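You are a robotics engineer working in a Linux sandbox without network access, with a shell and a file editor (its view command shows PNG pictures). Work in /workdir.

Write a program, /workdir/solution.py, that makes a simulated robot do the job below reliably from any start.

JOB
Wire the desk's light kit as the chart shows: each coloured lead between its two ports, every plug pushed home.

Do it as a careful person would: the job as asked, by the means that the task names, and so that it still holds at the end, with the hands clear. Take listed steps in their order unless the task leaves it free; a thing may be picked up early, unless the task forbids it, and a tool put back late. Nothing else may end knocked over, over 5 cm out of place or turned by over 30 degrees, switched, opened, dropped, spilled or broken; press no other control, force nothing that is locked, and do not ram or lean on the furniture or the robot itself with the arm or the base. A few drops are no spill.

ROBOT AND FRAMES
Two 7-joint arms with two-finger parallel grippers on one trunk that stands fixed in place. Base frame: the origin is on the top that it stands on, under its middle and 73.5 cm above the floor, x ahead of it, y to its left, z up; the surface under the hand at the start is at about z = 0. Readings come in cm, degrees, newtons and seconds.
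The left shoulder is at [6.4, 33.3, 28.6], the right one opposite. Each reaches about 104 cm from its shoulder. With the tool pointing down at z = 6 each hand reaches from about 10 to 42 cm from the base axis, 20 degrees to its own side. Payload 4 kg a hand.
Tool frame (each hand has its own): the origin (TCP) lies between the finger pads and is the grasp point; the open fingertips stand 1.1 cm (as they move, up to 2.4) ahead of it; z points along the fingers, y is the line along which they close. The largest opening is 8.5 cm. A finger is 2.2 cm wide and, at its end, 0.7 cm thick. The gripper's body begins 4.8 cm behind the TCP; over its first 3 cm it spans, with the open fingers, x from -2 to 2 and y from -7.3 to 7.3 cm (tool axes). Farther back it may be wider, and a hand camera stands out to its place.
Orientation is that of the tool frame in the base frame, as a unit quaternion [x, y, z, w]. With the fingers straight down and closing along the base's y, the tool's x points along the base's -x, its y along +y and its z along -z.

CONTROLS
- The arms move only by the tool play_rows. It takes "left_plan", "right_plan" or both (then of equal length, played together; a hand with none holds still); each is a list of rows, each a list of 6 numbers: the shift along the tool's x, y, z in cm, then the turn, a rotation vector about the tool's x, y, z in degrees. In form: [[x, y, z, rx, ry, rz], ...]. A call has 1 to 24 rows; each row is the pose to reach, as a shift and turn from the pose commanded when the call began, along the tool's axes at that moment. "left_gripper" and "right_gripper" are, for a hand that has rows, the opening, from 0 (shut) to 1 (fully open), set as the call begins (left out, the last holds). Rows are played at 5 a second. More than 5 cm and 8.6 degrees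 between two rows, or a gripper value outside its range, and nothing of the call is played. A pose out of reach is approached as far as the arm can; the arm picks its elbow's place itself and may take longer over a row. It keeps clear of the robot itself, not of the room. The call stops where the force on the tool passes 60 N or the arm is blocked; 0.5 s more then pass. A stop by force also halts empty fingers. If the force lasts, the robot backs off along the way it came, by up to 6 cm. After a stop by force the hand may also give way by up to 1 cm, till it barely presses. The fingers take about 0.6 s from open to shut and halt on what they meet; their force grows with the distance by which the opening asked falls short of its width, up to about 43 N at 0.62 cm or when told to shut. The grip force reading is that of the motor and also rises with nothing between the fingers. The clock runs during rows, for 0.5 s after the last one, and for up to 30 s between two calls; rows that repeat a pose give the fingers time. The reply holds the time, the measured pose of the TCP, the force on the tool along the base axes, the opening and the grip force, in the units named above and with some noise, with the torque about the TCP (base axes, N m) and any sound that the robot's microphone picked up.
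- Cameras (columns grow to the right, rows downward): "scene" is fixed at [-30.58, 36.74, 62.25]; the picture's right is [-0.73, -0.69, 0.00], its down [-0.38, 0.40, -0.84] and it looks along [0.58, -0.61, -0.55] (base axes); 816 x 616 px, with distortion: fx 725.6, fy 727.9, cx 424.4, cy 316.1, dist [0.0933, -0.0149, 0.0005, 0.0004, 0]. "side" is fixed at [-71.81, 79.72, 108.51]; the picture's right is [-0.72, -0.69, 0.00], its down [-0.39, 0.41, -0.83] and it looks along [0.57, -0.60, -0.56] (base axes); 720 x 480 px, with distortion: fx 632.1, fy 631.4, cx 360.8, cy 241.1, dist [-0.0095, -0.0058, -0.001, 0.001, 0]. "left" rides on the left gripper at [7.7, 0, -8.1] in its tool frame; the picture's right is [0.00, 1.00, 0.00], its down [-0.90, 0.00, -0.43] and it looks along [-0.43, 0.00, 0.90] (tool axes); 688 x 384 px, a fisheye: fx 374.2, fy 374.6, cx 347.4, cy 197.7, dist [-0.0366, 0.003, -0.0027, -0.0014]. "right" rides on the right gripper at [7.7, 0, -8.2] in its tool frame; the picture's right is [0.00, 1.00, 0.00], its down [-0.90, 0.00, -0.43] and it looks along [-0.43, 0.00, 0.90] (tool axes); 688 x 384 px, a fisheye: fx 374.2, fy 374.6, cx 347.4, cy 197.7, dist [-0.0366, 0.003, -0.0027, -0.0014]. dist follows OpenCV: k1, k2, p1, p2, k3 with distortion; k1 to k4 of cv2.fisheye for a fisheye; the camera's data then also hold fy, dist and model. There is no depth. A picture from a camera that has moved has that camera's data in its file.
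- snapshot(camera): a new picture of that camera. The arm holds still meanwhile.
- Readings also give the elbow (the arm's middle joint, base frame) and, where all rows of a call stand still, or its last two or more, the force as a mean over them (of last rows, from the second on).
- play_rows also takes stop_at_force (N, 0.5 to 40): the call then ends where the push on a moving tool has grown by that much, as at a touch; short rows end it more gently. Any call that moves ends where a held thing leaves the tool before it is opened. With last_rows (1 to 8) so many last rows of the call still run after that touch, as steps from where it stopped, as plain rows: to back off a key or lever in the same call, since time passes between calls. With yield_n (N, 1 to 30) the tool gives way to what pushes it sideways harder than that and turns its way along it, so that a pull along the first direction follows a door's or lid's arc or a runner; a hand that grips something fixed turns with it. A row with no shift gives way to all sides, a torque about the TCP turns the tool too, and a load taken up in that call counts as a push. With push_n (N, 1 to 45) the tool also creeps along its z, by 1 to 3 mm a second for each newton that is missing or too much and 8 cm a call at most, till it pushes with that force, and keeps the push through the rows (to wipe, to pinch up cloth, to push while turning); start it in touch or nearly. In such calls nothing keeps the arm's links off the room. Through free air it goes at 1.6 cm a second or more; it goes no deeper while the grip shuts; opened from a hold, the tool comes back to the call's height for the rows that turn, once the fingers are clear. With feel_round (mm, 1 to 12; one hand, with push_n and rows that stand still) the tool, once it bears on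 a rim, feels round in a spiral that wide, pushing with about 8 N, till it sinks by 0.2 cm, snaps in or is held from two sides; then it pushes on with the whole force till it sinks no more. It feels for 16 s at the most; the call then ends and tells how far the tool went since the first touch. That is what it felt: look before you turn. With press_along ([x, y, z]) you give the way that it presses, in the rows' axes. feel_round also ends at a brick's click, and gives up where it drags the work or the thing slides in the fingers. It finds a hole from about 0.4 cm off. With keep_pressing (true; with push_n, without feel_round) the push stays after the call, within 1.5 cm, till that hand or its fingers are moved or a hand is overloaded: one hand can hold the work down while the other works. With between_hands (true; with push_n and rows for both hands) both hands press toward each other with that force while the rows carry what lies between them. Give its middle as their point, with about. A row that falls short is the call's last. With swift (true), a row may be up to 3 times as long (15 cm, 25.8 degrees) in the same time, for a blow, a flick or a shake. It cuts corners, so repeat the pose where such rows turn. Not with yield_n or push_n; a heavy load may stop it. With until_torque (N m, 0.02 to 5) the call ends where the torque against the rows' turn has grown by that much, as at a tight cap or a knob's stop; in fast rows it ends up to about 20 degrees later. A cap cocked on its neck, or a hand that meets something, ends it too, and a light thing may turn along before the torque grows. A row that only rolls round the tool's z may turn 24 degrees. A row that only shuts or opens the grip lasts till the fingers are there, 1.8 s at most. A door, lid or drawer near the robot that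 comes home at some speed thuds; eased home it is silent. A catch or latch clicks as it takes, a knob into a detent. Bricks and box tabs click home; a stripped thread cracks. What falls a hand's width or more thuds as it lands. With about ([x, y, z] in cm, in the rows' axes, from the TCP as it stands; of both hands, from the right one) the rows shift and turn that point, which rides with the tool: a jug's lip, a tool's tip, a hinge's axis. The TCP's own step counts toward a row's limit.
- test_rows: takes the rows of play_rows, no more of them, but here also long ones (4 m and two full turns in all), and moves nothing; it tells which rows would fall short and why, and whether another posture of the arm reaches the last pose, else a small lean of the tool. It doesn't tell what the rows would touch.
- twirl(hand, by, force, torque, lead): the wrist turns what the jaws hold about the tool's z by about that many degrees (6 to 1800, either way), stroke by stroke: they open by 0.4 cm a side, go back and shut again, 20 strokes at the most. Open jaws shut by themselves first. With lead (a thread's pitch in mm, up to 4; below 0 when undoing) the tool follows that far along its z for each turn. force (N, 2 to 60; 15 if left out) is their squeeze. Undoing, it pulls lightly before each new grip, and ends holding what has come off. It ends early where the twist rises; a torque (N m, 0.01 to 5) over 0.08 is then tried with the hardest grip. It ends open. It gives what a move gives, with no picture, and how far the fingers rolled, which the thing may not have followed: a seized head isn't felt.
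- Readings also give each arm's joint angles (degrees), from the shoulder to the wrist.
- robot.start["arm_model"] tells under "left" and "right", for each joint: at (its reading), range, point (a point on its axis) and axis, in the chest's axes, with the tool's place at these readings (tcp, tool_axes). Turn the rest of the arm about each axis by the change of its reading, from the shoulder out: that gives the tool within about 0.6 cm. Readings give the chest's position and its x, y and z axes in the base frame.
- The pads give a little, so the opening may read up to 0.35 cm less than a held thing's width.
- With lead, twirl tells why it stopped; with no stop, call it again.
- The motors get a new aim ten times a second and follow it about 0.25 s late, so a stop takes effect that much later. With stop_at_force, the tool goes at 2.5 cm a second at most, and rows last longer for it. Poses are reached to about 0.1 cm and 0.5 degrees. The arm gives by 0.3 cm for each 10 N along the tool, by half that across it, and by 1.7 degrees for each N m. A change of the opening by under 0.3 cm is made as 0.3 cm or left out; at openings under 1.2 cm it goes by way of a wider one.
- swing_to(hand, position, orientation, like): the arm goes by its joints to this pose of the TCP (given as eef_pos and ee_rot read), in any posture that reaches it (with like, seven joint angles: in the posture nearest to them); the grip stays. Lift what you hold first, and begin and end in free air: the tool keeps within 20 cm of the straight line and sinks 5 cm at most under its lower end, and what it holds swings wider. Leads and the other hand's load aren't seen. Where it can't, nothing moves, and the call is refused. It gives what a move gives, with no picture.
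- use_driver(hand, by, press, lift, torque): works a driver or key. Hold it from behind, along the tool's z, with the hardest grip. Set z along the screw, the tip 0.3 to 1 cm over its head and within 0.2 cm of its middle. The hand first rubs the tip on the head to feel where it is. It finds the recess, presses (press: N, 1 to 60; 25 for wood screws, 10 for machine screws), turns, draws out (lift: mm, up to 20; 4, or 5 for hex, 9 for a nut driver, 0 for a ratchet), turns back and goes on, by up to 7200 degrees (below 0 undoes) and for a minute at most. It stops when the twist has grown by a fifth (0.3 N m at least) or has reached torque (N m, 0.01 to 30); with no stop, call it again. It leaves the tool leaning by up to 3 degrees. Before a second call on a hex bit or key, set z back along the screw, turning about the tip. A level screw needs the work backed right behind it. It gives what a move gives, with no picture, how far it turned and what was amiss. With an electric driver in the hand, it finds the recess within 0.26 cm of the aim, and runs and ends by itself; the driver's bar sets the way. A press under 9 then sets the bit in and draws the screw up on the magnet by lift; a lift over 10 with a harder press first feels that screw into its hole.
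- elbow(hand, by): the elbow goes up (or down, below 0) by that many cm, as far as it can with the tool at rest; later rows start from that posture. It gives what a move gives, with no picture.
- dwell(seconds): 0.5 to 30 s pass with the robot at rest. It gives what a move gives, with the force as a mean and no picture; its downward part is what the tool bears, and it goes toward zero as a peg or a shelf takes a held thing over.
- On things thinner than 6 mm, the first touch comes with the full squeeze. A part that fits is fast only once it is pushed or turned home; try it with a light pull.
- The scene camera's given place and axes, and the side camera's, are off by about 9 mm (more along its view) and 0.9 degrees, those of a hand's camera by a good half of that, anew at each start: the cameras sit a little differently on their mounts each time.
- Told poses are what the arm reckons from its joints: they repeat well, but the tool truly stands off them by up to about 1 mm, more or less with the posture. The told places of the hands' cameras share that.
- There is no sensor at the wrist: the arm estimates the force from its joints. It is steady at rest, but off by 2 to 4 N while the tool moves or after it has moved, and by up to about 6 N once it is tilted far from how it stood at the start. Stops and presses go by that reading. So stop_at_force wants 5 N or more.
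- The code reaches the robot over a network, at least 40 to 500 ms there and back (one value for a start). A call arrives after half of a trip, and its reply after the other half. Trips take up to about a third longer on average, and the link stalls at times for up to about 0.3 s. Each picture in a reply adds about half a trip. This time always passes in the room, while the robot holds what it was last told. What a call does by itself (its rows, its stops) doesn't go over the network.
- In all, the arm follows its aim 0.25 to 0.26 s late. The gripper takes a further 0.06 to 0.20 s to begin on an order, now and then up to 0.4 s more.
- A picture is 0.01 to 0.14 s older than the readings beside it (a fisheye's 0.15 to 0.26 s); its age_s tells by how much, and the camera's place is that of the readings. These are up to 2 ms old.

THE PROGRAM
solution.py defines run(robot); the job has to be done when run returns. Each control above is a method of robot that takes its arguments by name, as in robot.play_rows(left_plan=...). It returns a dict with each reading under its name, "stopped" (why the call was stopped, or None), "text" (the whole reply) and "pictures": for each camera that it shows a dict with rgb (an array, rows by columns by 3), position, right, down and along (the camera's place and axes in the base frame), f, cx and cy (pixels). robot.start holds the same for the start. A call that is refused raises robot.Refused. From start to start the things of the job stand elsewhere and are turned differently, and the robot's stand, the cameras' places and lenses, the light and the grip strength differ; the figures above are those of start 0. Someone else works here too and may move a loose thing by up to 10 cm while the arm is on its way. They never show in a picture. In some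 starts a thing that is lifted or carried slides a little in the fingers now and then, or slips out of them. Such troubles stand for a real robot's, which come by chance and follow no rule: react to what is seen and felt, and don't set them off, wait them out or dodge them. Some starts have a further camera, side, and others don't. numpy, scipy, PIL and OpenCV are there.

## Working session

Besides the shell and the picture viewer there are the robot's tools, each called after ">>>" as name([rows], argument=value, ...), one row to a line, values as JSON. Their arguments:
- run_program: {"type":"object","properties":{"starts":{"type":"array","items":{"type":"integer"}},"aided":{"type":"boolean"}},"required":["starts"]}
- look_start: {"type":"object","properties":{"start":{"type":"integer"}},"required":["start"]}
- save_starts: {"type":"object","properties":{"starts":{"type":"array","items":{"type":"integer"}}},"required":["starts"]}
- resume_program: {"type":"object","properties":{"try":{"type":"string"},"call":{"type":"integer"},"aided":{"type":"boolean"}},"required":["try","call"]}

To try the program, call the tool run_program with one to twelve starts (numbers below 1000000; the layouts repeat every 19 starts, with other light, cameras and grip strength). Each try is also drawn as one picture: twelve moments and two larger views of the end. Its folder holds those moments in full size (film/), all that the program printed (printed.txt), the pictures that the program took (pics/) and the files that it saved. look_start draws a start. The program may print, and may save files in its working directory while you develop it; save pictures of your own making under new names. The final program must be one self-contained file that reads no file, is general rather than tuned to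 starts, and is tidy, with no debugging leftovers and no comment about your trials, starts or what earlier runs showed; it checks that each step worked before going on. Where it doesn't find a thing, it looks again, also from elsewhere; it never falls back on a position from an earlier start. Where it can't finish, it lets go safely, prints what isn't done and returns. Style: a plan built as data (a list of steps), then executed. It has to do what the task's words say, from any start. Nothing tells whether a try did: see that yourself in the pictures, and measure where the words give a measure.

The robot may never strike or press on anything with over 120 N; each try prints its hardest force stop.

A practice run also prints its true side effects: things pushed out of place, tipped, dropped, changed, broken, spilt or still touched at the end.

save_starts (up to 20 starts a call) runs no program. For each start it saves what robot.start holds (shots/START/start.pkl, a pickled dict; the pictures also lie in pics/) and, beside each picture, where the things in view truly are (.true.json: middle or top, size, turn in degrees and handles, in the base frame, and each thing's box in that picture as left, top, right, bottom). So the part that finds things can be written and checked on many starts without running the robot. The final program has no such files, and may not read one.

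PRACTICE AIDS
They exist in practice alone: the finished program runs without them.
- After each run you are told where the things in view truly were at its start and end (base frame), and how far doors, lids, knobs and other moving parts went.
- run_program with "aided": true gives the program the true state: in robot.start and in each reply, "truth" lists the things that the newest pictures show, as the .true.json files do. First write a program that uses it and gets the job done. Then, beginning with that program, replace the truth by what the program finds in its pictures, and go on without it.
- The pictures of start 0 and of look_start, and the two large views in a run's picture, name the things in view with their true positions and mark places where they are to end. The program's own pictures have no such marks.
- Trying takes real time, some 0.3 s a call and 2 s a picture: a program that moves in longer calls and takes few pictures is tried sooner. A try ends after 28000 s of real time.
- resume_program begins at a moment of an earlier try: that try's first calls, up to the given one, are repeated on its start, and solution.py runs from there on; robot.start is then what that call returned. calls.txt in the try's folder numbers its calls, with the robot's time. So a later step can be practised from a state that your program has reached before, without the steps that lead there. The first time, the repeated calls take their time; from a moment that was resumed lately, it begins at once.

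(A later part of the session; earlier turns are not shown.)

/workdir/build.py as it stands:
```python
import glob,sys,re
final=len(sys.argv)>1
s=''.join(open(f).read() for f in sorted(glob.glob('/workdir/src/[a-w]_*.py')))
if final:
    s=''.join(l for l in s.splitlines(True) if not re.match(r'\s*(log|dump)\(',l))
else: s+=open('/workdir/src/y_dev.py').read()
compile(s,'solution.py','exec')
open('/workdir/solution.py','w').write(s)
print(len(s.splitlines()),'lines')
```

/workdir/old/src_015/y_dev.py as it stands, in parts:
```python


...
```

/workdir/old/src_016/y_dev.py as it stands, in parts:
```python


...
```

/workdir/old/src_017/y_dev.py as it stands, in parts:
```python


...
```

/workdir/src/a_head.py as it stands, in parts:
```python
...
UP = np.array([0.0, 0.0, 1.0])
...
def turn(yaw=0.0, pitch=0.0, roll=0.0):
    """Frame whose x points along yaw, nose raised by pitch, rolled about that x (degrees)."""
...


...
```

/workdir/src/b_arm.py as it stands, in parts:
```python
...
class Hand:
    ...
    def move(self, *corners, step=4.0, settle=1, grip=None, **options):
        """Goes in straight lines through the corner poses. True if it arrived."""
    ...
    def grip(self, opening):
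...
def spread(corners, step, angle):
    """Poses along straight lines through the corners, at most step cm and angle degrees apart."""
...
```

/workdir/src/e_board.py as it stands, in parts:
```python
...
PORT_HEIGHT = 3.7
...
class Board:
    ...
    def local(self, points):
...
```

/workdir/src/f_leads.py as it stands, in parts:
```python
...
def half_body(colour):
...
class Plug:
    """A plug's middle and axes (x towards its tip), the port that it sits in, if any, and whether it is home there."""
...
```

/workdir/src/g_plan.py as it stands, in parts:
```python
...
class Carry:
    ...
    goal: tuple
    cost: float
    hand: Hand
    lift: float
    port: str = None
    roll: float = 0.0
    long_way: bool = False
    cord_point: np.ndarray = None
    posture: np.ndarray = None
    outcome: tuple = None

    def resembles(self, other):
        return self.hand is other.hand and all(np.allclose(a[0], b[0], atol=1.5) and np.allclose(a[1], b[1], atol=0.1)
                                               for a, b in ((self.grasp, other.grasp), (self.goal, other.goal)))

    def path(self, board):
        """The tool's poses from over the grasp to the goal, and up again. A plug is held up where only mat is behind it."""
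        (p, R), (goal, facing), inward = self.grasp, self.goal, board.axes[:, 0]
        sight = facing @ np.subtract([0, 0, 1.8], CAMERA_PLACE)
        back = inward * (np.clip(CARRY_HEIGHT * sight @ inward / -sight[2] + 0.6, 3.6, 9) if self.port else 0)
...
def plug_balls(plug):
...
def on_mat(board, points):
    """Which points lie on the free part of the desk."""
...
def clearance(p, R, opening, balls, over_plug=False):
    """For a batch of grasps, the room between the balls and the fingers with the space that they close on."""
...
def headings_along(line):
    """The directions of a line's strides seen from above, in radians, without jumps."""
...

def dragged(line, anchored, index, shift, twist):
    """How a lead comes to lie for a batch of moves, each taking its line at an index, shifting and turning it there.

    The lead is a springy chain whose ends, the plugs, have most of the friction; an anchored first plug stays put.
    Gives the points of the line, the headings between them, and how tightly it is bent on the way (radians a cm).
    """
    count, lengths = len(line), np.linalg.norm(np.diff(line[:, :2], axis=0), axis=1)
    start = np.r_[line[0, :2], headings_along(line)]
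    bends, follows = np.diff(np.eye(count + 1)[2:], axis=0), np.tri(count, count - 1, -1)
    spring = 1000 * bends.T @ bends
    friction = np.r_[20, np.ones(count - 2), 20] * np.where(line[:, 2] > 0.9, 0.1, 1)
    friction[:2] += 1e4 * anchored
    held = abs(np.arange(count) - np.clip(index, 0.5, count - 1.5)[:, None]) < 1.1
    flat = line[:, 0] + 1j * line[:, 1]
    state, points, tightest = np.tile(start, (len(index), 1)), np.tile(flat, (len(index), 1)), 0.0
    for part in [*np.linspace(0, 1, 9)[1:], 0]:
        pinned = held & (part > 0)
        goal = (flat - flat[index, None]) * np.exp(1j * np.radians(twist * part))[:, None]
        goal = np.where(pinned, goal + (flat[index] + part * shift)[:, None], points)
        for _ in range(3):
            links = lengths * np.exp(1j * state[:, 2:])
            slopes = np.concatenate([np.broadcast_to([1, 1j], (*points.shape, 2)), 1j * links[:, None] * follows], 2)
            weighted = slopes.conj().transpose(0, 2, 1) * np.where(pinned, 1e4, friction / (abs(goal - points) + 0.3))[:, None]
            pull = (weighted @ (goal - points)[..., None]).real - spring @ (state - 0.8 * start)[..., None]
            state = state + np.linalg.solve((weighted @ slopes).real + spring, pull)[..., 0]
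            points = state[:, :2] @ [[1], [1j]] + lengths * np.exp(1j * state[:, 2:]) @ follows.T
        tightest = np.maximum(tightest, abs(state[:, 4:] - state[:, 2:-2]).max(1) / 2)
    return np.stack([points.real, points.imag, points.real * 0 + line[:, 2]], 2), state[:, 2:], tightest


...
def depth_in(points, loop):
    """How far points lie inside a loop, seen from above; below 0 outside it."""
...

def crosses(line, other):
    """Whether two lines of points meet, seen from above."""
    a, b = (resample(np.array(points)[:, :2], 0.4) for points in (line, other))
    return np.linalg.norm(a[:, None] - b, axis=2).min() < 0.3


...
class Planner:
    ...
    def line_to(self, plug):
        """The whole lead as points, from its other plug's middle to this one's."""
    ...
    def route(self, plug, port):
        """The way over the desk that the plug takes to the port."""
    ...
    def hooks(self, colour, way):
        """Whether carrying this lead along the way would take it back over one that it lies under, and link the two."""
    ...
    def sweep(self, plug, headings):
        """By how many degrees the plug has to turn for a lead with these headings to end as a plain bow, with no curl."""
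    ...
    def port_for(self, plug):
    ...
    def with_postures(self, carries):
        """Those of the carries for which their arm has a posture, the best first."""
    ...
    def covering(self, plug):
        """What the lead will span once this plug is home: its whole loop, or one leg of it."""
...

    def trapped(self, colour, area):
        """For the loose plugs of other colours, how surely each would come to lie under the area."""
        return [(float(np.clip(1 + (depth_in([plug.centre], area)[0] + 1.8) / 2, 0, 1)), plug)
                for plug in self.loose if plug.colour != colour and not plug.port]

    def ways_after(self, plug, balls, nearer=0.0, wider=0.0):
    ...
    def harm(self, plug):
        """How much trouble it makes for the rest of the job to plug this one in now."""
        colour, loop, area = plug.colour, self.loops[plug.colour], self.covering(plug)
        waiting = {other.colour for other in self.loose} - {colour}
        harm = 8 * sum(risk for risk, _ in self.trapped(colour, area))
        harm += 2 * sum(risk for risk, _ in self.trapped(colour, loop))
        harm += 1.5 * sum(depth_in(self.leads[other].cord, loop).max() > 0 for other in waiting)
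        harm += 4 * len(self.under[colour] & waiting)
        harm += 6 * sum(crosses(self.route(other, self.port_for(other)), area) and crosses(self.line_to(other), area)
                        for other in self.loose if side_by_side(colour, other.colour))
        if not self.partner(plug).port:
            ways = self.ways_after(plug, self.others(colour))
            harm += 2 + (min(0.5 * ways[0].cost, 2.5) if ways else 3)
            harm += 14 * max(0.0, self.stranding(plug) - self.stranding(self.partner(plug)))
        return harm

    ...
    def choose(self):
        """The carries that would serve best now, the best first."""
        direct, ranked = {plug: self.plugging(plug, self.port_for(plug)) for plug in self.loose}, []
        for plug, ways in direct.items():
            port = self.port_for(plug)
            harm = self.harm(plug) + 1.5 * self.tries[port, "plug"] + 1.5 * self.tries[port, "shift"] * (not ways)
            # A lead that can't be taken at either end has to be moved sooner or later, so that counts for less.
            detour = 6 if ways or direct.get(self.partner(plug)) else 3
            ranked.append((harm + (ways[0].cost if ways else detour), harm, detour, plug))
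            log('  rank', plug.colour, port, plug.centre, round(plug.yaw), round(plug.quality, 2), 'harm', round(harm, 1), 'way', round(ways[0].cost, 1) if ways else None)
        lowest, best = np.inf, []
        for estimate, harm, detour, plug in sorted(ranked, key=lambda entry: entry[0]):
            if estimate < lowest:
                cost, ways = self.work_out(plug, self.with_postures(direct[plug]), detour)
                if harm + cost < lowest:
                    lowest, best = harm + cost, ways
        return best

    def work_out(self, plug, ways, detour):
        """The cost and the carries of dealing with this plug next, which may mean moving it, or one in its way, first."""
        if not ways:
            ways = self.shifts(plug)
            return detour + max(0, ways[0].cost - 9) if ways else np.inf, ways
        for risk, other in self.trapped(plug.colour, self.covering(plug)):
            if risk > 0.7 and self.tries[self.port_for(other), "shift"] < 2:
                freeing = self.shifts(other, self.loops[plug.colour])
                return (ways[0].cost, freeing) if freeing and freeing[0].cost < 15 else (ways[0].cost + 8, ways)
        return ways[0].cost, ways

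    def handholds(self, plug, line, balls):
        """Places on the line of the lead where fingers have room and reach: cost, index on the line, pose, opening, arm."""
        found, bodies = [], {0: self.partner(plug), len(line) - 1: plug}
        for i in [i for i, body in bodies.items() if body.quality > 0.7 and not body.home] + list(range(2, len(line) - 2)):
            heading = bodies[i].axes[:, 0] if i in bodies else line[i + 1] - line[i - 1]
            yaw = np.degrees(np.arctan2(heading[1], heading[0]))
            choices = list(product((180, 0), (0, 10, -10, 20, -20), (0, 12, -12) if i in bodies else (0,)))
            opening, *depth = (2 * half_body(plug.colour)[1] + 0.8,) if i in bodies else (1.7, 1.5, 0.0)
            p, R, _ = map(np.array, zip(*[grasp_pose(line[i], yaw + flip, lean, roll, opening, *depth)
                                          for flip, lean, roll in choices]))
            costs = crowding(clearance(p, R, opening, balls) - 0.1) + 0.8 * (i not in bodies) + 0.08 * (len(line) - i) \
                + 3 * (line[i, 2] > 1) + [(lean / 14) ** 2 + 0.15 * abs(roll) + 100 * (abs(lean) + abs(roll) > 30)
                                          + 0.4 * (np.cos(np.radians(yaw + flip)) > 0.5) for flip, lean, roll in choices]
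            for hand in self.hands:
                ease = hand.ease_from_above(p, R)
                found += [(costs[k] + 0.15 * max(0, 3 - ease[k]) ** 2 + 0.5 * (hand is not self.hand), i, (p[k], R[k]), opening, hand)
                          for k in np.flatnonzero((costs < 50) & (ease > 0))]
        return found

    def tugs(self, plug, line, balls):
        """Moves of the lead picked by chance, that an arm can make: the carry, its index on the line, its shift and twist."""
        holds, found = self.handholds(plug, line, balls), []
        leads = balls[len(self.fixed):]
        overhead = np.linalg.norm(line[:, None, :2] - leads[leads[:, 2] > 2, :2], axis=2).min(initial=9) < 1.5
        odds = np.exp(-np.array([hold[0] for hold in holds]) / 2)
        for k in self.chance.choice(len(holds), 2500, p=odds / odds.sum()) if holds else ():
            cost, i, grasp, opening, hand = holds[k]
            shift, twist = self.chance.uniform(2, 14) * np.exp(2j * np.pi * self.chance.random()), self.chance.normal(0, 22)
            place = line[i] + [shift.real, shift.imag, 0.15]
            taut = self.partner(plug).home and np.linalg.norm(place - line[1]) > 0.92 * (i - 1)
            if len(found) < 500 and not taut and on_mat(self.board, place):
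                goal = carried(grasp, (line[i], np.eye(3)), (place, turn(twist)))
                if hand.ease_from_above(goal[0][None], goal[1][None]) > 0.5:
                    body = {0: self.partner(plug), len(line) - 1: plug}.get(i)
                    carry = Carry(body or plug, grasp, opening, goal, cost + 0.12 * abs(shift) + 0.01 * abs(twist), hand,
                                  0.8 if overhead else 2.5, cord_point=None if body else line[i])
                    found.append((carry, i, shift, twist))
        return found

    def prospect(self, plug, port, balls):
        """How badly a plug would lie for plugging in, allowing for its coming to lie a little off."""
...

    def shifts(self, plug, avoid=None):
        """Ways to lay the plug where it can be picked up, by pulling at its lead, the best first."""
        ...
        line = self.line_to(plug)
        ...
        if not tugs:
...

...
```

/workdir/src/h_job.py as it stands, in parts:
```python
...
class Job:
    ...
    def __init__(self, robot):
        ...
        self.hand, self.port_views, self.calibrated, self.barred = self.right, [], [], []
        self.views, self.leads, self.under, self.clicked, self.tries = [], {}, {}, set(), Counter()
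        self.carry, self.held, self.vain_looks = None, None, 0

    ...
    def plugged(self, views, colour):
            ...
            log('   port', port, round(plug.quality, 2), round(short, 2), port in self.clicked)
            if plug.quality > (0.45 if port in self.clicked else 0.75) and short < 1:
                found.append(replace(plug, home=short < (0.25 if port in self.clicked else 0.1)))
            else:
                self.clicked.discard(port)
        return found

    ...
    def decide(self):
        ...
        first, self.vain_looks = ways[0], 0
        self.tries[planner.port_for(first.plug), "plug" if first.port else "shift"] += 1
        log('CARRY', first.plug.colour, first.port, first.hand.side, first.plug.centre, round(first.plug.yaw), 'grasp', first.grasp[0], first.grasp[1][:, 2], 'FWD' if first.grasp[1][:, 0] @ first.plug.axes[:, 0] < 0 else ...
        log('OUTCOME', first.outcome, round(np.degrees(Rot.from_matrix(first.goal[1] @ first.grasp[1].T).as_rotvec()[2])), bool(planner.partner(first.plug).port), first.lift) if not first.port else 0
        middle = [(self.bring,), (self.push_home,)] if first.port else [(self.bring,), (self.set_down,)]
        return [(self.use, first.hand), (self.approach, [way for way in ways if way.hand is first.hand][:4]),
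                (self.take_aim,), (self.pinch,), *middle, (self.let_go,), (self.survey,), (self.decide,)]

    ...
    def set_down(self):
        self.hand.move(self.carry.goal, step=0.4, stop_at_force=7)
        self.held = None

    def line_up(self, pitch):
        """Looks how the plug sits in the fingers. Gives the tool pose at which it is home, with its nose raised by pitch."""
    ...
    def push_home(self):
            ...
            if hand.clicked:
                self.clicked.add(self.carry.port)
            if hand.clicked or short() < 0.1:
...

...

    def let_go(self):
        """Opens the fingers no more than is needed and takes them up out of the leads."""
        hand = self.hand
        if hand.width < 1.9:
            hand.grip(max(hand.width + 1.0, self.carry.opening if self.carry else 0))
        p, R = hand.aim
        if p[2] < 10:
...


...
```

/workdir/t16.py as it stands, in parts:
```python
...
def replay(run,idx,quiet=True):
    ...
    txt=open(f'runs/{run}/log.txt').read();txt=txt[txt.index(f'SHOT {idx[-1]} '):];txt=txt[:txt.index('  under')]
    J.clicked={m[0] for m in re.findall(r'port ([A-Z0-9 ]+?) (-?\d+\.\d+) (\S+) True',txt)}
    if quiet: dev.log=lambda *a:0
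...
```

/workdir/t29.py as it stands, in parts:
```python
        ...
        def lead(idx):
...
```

```bash
cd /workdir && python - <<'EOF'
p='src/g_plan.py';s=open(p).read()
def rep(a,b,n=1):
    global s
    assert s.count(a)==n,(a,s.count(a))
    s=s.replace(a,b)
rep('''        tightest = np.maximum(tightest, abs(state[:, 4:] - state[:, 2:-2]).max(1) / 2)
''','''        tightest = np.maximum(tightest, bending(state[:, 2:]))
''')
rep('''def dragged(line''','''def bending(headings):
    """The tightest bend in a cord, in radians a centimetre, from the headings along its lead."""
    return abs(headings[..., 3:-1] - headings[..., 1:-3]).max(-1) / 2


def dragged(line''')
rep("and how tightly it is bent on the way (radians a cm).","and its tightest bend on the way.")
rep('''    posture: np.ndarray = None
    outcome: tuple = None
''','''    posture: np.ndarray = None
    release: float = 0.0
    outcome: tuple = None
''')
rep('''def crosses(line, other):''','''def risk_under(points, loop, margin):
    """How surely things at these points are covered by a loop: 1 up to the margin outside it, 0 well beyond that."""
    return np.clip(1 + (depth_in(points, loop) + margin) / 2, 0, 1)


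def crosses(line, other):''')
rep('''    def trapped(self, colour, area):
        """For the loose plugs of other colours, how surely each would come to lie under the area."""
        return [(float(np.clip(1 + (depth_in([plug.centre], area)[0] + 1.8) / 2, 0, 1)), plug)
                for plug in self.loose if plug.colour != colour and not plug.port]
''','''    def trapped(self, plug, area):
        """For the other plugs on the desk, how surely each would come to lie under the area."""
        return [(risk_under([other.centre], area, 1.8)[0], other) for other in self.loose if other is not plug and not other.port]
''')
rep('''self.trapped(colour, area))''','''self.trapped(plug, area))''')
rep('''risk for risk, _ in self.trapped(colour, loop))''','''risk for risk, other in self.trapped(plug, loop) if other.colour != colour)''')
rep('''        for risk, other in self.trapped(plug.colour, self.covering(plug)):
            if risk > 0.7 and self.tries[self.port_for(other), "shift"] < 2:
                freeing = self.shifts(other, self.loops[plug.colour])
''','''        area = self.covering(plug)
        for risk, other in self.trapped(plug, area):
            if risk > 0.7 and self.tries[self.port_for(other), "shift"] < 2 + 3 * self.tries[self.port_for(plug), "unplug"]:
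                freeing = self.shifts(other, area if other.colour == plug.colour else self.loops[plug.colour])
''')
rep('''                if harm + cost < lowest:
                    lowest, best = harm + cost, ways
        return best
''','''                if harm + cost < lowest:
                    lowest, best = harm + cost, ways
        return best if best and best[0].cost < 20 else self.unplugging() or best

    def unplugging(self):
        """A last resort: ways to take out a plug whose cord covers a loose one, and to lay it on the desk."""
        def distance(plug):
            return min(np.linalg.norm((self.line_to(plug)[-8:] - other.centre)[:, :2], axis=1).min() for other in self.loose)

        homes = [plug for lead in self.leads.values() for plug in lead.plugs
                 if plug.home and self.loose and distance(plug) < 4 and not self.tries[plug.port, "unplug"]]
        return next(filter(None, map(self.shifts, sorted(homes, key=distance))), [])
''')
rep('''        found, bodies = [], {0: self.partner(plug), len(line) - 1: plug}
        for i in [i for i, body in bodies.items() if body.quality > 0.7 and not body.home] + list(range(2, len(line) - 2)):
''','''        found, bodies, lead = [], {0: self.partner(plug), len(line) - 1: plug}, self.leads[plug.colour]
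        plain = lead.plain[::-1 if lead.plugs[0] is plug else 1]
        places = [i for i, body in bodies.items() if body.quality > 0.7 and not body.port] \\
            + [i for i in range(2, len(line) - 2) if plain[i - 1] > 0.6]
        for i in [len(line) - 1] if plug.port else places:
''')
rep('''    def tugs(self, plug, line, balls):
        """Moves of the lead picked by chance, that an arm can make: the carry, its index on the line, its shift and twist."""
        holds, found = self.handholds(plug, line, balls), []
        leads = balls[len(self.fixed):]
''','''    def tugs(self, plug, line, balls):
        """Moves of the lead picked by chance, that an arm can make: the carry, its index on the line, its shift and twist."""
        holds, found = self.handholds(plug, line, balls), []
        leads = self.others(plug.colour)[len(self.fixed):]
''')
rep('''            place = line[i] + [shift.real, shift.imag, 0.15]
''','''            place = line[i] + [shift.real, shift.imag, 0.15 - bool(plug.port) * (PORT_HEIGHT - half_body(plug.colour)[2])]
''')
rep('''0.8 if overhead else 2.5, cord_point''','''0.8 if overhead or plug.port else 2.5, cord_point''')
a=s.index("    def shifts(self");
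s=s[:a]+'''    def drawbacks(self, plug, line, lines, headings, tightest, avoid):
        """What is wrong with each of the ways in which the lead could come to lie, apart from its plug's place."""
        partner, others = self.partner(plug), self.others(plug.colour)[len(self.fixed)::2]
        crossings = np.linalg.norm(lines[:, :, None, :2] - others[:, :2], axis=3).min(2, initial=9) < 0.9
        costs = 0.25 * np.minimum(crossings.sum(1), 8) + 3 * np.maximum(0, 2.5 - np.linalg.norm(lines[:, -1] - plug.centre, axis=1))
        costs += 30 * np.maximum(0, ((headings[:, 5:] - headings[:, :-5]) ** 2).sum(1) / 25 - 0.45)
        costs += 35 * np.maximum(0, tightest - max(0.43, bending(headings_along(line)) + 0.05))
        costs += 0.04 * np.maximum(0, abs(self.sweep(plug, headings)) - 130)
        costs += 6 * (~on_mat(self.board, lines) & on_mat(self.board, line)).sum(1)
        costs += 1.5 * np.maximum(0, self.board.local(lines[:, 0])[:, 0] - max(-5, self.board.local(partner.centre)[0] + 0.2))
        areas = [(0.4, self.loops[other]) for other in {x.colour for x in self.loose} - {plug.colour}]
        for (weight, area), end in product(areas + [(4.6, avoid)] * (avoid is not None), (-1,) if partner.home else (-1, 0)):
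            costs += weight * risk_under(lines[:, end], area, 2.5)
        return costs

    def shifts(self, plug, avoid=None):
        """Ways to lay the plug where it can be picked up, by pulling at its lead, the best first."""
        colour, port, partner, line = plug.colour, self.port_for(plug), self.partner(plug), self.line_to(plug)
        balls = np.vstack([self.others(colour)] + [plug_balls(partner)] * bool(partner.port))
        tugs = self.tugs(plug, line, balls)
        if not tugs:
            return []
        carries, *moves = zip(*tugs)
        lines, headings, tightest = dragged(line, partner.home, *map(np.array, moves))
        costs = self.drawbacks(plug, line, lines, headings, tightest, avoid) + [carry.cost for carry in carries]
        prospects, found = {}, []
        for k in np.argsort(costs)[:300]:
            laid = Plug(colour, lines[k, -1] * [1, 1, 0] + UP * half_body(colour)[2], turn(np.degrees(headings[k, -1])))
            spot = (*np.round(laid.centre[:2]), round(laid.yaw / 15))
            if spot not in prospects:
                prospects[spot] = self.prospect(laid, port, balls) + 8 * self.hooks(colour, self.route(laid, port))
            found.append(replace(carries[k], cost=costs[k] + prospects[spot], outcome=(laid.centre, round(laid.yaw), prospects[spot], costs[k] - carries[k].cost, tightest[k])))
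        found = [self.with_room(carry, balls) for carry in sorted(found, key=lambda x: x.cost)[:80]]
        return self.with_postures(sorted((carry for carry in found if carry.cost < 100), key=lambda x: x.cost))

    def with_room(self, carry, balls):
        """The shift with a cost for what the fingers would run into, and with the widest opening that they can let go by."""
        p, R = map(np.array, zip(*spread(carry.path(self.board)[3:-1], 1.5, 20)))
        cost = 100 * (clearance(p, R, carry.opening, self.fixed).min() < 0.1) + 8 * self.hooks(carry.plug.colour, p) \\
            + 7 * max(0, 0.4 - clearance(p, R, carry.opening, balls).min())
        wide = [opening for opening in (2.6, 3.4, 4.2) if clearance(p[-1:], R[-1:], opening, balls)[0] > 0.3]
        return replace(carry, cost=carry.cost + cost, release=max(wide, default=0.0))
'''
open(p,'w').write(s)

p='src/h_job.py';s=open(p).read()
rep('''self.views, self.leads, self.under, self.clicked, self.tries = [], {}, {}, set(), Counter()
''','''self.views, self.leads, self.under, self.tries = [], {}, {}, Counter()
        self.clicked = {}  # for each port where a plug clicked home, how far short of home it seemed at the next look
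''')
rep('''            if plug.quality > (0.45 if port in self.clicked else 0.75) and short < 1:
                found.append(replace(plug, home=short < (0.25 if port in self.clicked else 0.1)))
            else:
                self.clicked.discard(port)
''','''            if plug.quality < (0.45 if port in self.clicked else 0.75) or short > 1:
                self.clicked.pop(port, None)
                continue
            if self.clicked.get(port) is None and port in self.clicked:
                self.clicked[port] = min(short, 0.1)
            found.append(replace(plug, home=short < self.clicked.get(port, -0.1) + 0.2))
''')
rep("self.clicked.add(self.carry.port)","self.clicked[self.carry.port] = None")
rep('''"plug" if first.port else "shift"] += 1''','''"plug" if first.port else "unplug" if first.plug.home else "shift"] += 1''')
rep('''            hand.grip(max(hand.width + 1.0, self.carry.opening if self.carry else 0))
''','''            hand.grip(max(hand.width + 1.0, self.carry.opening if self.carry else 0, opening))
''')
rep('''    def let_go(self):
        """Opens the fingers no more than is needed and takes them up out of the leads."""''','''    def let_go(self, opening=0.0):
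        """Opens the fingers, no more than there is room for, and takes them up out of the leads."""''')
rep('''        middle = [(self.bring,), (self.push_home,)] if first.port else [(self.bring,), (self.set_down,)]
''','')
rep('''(self.pinch,), *middle, (self.let_go,),''','''(self.pinch,), (self.bring,), (self.push_home if first.port else self.set_down,),
                (self.let_go,),''')
rep('''        self.hand.move(self.carry.goal, step=0.4, stop_at_force=7)
        self.held = None
''','''        self.hand.move(self.carry.goal, step=0.4, stop_at_force=7)
        self.hand.grip(max(self.carry.opening, self.carry.release))
        self.held = None
''')
rep(", self.carry.opening if self.carry else 0, opening))",", self.carry.opening if self.carry else 0))")
rep("def let_go(self, opening=0.0):","def let_go(self):")
open(p,'w').write(s)
s=open('t16.py').read()
rep("J.clicked={m[0] for m","J.clicked={m[0]:None for m")
open('t16.py','w').write(s)
EOF
for a in "018_start17 33,34" "018_start17 44,45" "018_start17 47,48" "018_start17 51,52" "018_start18 32,33" "018_start1 58,59"; do echo "== $a"; python t16.py $a 2>&1 | grep -v "^   port\|cand" | cut -c1-250 | grep -v "^->.*ZZZ" | head -9; done
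```

```text
== 018_start17 33,34
  rank black POWER USB [29.18 -6.29  0.6 ] -67 0.96 harm 16.5 way None
  rank black PAD [29.46 18.1   0.6 ] 73 0.93 harm 7.7 way None
  rank red DIMMER IN [30.68  0.38  0.7 ] -51 0.98 harm 19.7 way None
  rank red POWER 12 V [22.06 23.03  0.7 ] 94 0.98 harm 19.7 way 0.7
3.2695136070251465 {'black': {'red'}, 'red': set(), 'yellow': set(), 'blue': {'yellow'}}
-> black None left [25.59  1.12  2.42] [ 0.  0. -1.] [17.77 -2.86  2.57] [25.59  1.12  0.22] 5.2 1.7 0.0 [ 36.  29. -31. 115.  22.  42. -17.] (array([26.29, 12.59,  0.6 ]), 54, np.float64(0.768300519757833), np.float64(0.4694794658280572), np.float64
-> black None left [25.4   1.49  2.58] [ 0.08 -0.15 -0.98] [19.44 -3.59  2.73] [25.59  1.12  0.22] 5.4 1.7 0.0 [  9.  37. -68. 128.  60.  42. -55.] (array([26.24, 12.21,  0.6 ]), 59, np.float64(0.9578919880066781), np.float64(0.44185117848941324), np
-> black None left [25.4   1.49  2.58] [ 0.08 -0.15 -0.98] [20.1  -2.3   2.73] [25.59  1.12  0.22] 5.5 1.7 0.0 [  9.  37. -68. 128.  60.  42. -55.] (array([26.32, 13.3 ,  0.6 ]), 57, np.float64(0.768300519757833), np.float64(0.8999999999999999), np.f
== 018_start17 44,45
  rank red DIMMER IN [29.55  0.49  0.7 ] -53 0.98 harm 3.1 way None
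  rank red POWER 12 V [21.47 23.33  0.7 ] 89 0.98 harm 10.2 way 0.6
3.2134714126586914 {'black': set(), 'red': set(), 'yellow': set(), 'blue': {'yellow'}}
-> red None left [26.8   3.89  2.42] [ 0.  0. -1.] [19.74  2.22  2.57] [26.8   3.89  0.5 ] 3.5 1.7 0.0 [ 35.  26. -26. 118.  18.  39. -31.] (array([23.41, -0.51,  0.7 ]), -44, np.float64(0.21874999999999992), np.float64(0.0), np.float64(0.22295661425
-> red None left [26.8   3.89  2.42] [ 0.  0. -1.] [21.1  -0.04  2.57] [26.8   3.89  0.5 ] 3.5 1.7 0.0 [ 35.  26. -26. 118.  18.  39. -31.] (array([22.8 , -4.07,  0.7 ]), -73, np.float64(0.22646981566043817), np.float64(0.0), np.float64(0.17126700642
-> red None left [26.52  4.13  2.58] [ 0.13 -0.11 -0.98] [20.5   3.24  2.73] [26.8   3.89  0.5 ] 3.7 1.7 0.0 [ 14.  29. -59. 130.  55.  37. -72.] (array([25.41,  2.25,  0.7 ]), -19, np.float64(0.285048784070618), np.float64(0.0), np.float64(0.2833303
== 018_start17 47,48
  rank red DIMMER IN [30.91 -0.02  0.7 ] -61 0.99 harm 5.0 way None
  rank red POWER 12 V [15.39 20.26  0.7 ] 109 0.98 harm 10.2 way 0.4
2.9045965671539307 {'black': set(), 'red': {'black'}, 'yellow': set(), 'blue': {'yellow'}}
-> red None right [27.47  4.43  2.58] [ 0.15 -0.09 -0.98] [18.98  1.65  2.73] [27.75  4.25  0.7 ] 4.7 1.7 0.0 [  66.   32.   -5.  104.   17.   48. -114.] (array([21.63, -3.39,  0.7 ]), -73, np.float64(0.21874999999999992), np.float64(0.0), np.float64
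-> red None right [27.47  4.43  2.58] [ 0.15 -0.09 -0.98] [21.96 -4.41  2.73] [27.75  4.25  0.7 ] 6.0 1.7 0.0 [ 54.  34. -22. 103.  28.  51.  55.] (array([24.29, -9.58,  0.7 ]), -76, np.float64(0.8372221270926294), np.float64(0.0), np.float64(0.16267
-> red None right [27.47  4.43  2.58] [ 0.15 -0.09 -0.98] [17.01 -0.07  2.73] [27.75  4.25  0.7 ] 6.3 1.7 0.0 [ 43.  38. -39. 103.  40.  57.  45.] (array([21.44, -3.96,  0.7 ]), -55, np.float64(0.21874999999999992), np.float64(0.0), np.float64(0.2425
== 018_start17 51,52
  rank red DIMMER IN [30.84  0.01  0.7 ] -62 0.77 harm 0.0 way None
5.149956941604614 {'black': {'red'}, 'red': set(), 'yellow': set(), 'blue': {'yellow'}}
-> red None right [30.86  1.29  5.51] [ 0.  0. -1.] [22.69 -9.88  2.66] None 19.3 2.2 0.0 [ 53.  27.  -1. 105.   1.  49. -55.] (array([24.9 , -8.71,  0.7 ]), -32, np.float64(1.3468460319461832), np.float64(10.791647100002619), np.float64(0.3778383941
-> red None right [30.55  1.29  5.48] [ 0.17 -0.   -0.98] [21.96 -8.79  2.63] None 19.7 2.2 0.0 [ 63.  23.   1. 112.  13.  41. -72.] (array([24.45, -8.55,  0.7 ]), -27, np.float64(1.0059751471292622), np.float64(11.507303703582352), np.float64(0.3755
-> red None right [30.24  1.29  5.4 ] [ 0.34 -0.   -0.94] [19.99 -6.16  2.55] None 20.4 2.2 0.0 [ 42.  29. -42. 117.  54.  51.  61.] (array([22.49, -6.1 ,  0.7 ]), -49, np.float64(0.21874999999999992), np.float64(10.405752553335331), np.float64(0.379
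== 018_start18 32,33
  rank black POWER USB [ 30.13 -15.55   0.6 ] -69 0.95 harm 6.5 way None
  rank black PAD [28.51  9.11  0.6 ] 76 0.9 harm 9.3 way None
  rank red POWER 12 V [21.46  7.6   0.7 ] 59 0.98 harm 11.9 way 0.0
  rank red DIMMER IN [ 15.25 -16.02   0.7 ] -89 0.98 harm 13.7 way 0.0
  rank yellow SPOT [ 17.25 -37.15   0.7 ] -98 0.99 harm 0.0 way None
2.6158812046051025 {'black': set(), 'red': set(), 'yellow': set(), 'blue': set()}
-> yellow None left [ 17.79 -36.81   2.98] [-0.23 -0.14 -0.96] [ 17.17 -24.5    3.13] None 8.3 2.2 0.0 [  74.   61.    6.   43.  -21.   74. -148.] (array([ 15.29, -26.36,   0.7 ]), -84, np.float64(1.7654940098801402), np.float64(0.0), np.float64(0.34
-> yellow None left [ 17.79 -36.81   2.98] [-0.23 -0.14 -0.96] [ 17.92 -23.24   3.13] None 8.4 2.2 0.0 [  74.   61.    6.   43.  -21.   74. -148.] (array([ 15.76, -25.87,   0.7 ]), -81, np.float64(1.4843535942525148), np.float64(0.1770251153457334), 
-> yellow None left [ 17.79 -36.81   2.98] [-0.23 -0.14 -0.96] [ 20.11 -38.2    3.13] None 8.8 2.2 0.0 [ 71.  61.  -2.  42. -14.  73.  29.] (array([ 19.53, -38.45,   0.7 ]), -89, np.float64(3.311852165811017), np.float64(0.0), np.float64(0.2177531177
== 018_start1 58,59
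  rank blue DIMMER B [ 27.08 -12.81   0.7 ] 44 0.89 harm 0.0 way None
2.0236363410949707 {'black': {'red'}, 'red': set(), 'yellow': {'blue'}, 'blue': set()}
-> blue None left [ 20.46 -21.96   3.29] [ 0.  0. -1.] [ 22.68 -25.42   3.44] [ 20.46 -21.96   2.37] 9.8 1.7 0.0 [78. 44.  4. 75. -4. 61. 12.] (array([ 29.14, -15.32,   0.7 ]), 24, np.float64(0.9446069415613672), np.float64(2.1793522087385035), np.fl
-> blue None left [ 20.62 -22.95   3.29] [ 0.  0. -1.] [ 19.57 -26.13   3.44] [ 20.62 -22.95   2.37] 10.0 1.7 0.0 [  92.   48.   33.   73.  -26.   66. -157.] (array([ 25.25, -14.81,   0.7 ]), 39, np.float64(3.715560042114203), np.float64(0.5), np.flo
-> blue None left [ 24.45 -15.56   2.58] [-0.13 -0.12 -0.98] [ 25.04 -19.02   2.73] [ 24.25 -15.75   1.04] 10.1 1.7 0.0 [ 54.  38. -13.  92.  -2.  47.  74.] (array([ 27.25, -15.57,   0.7 ]), 28, np.float64(0.3626542987254685), np.float64(0.8218122627
```

```bash
cd /workdir && python build.py && cp solution.py old/solution_019.py && cp -r src old/src_019
```

```text
1558 lines
```

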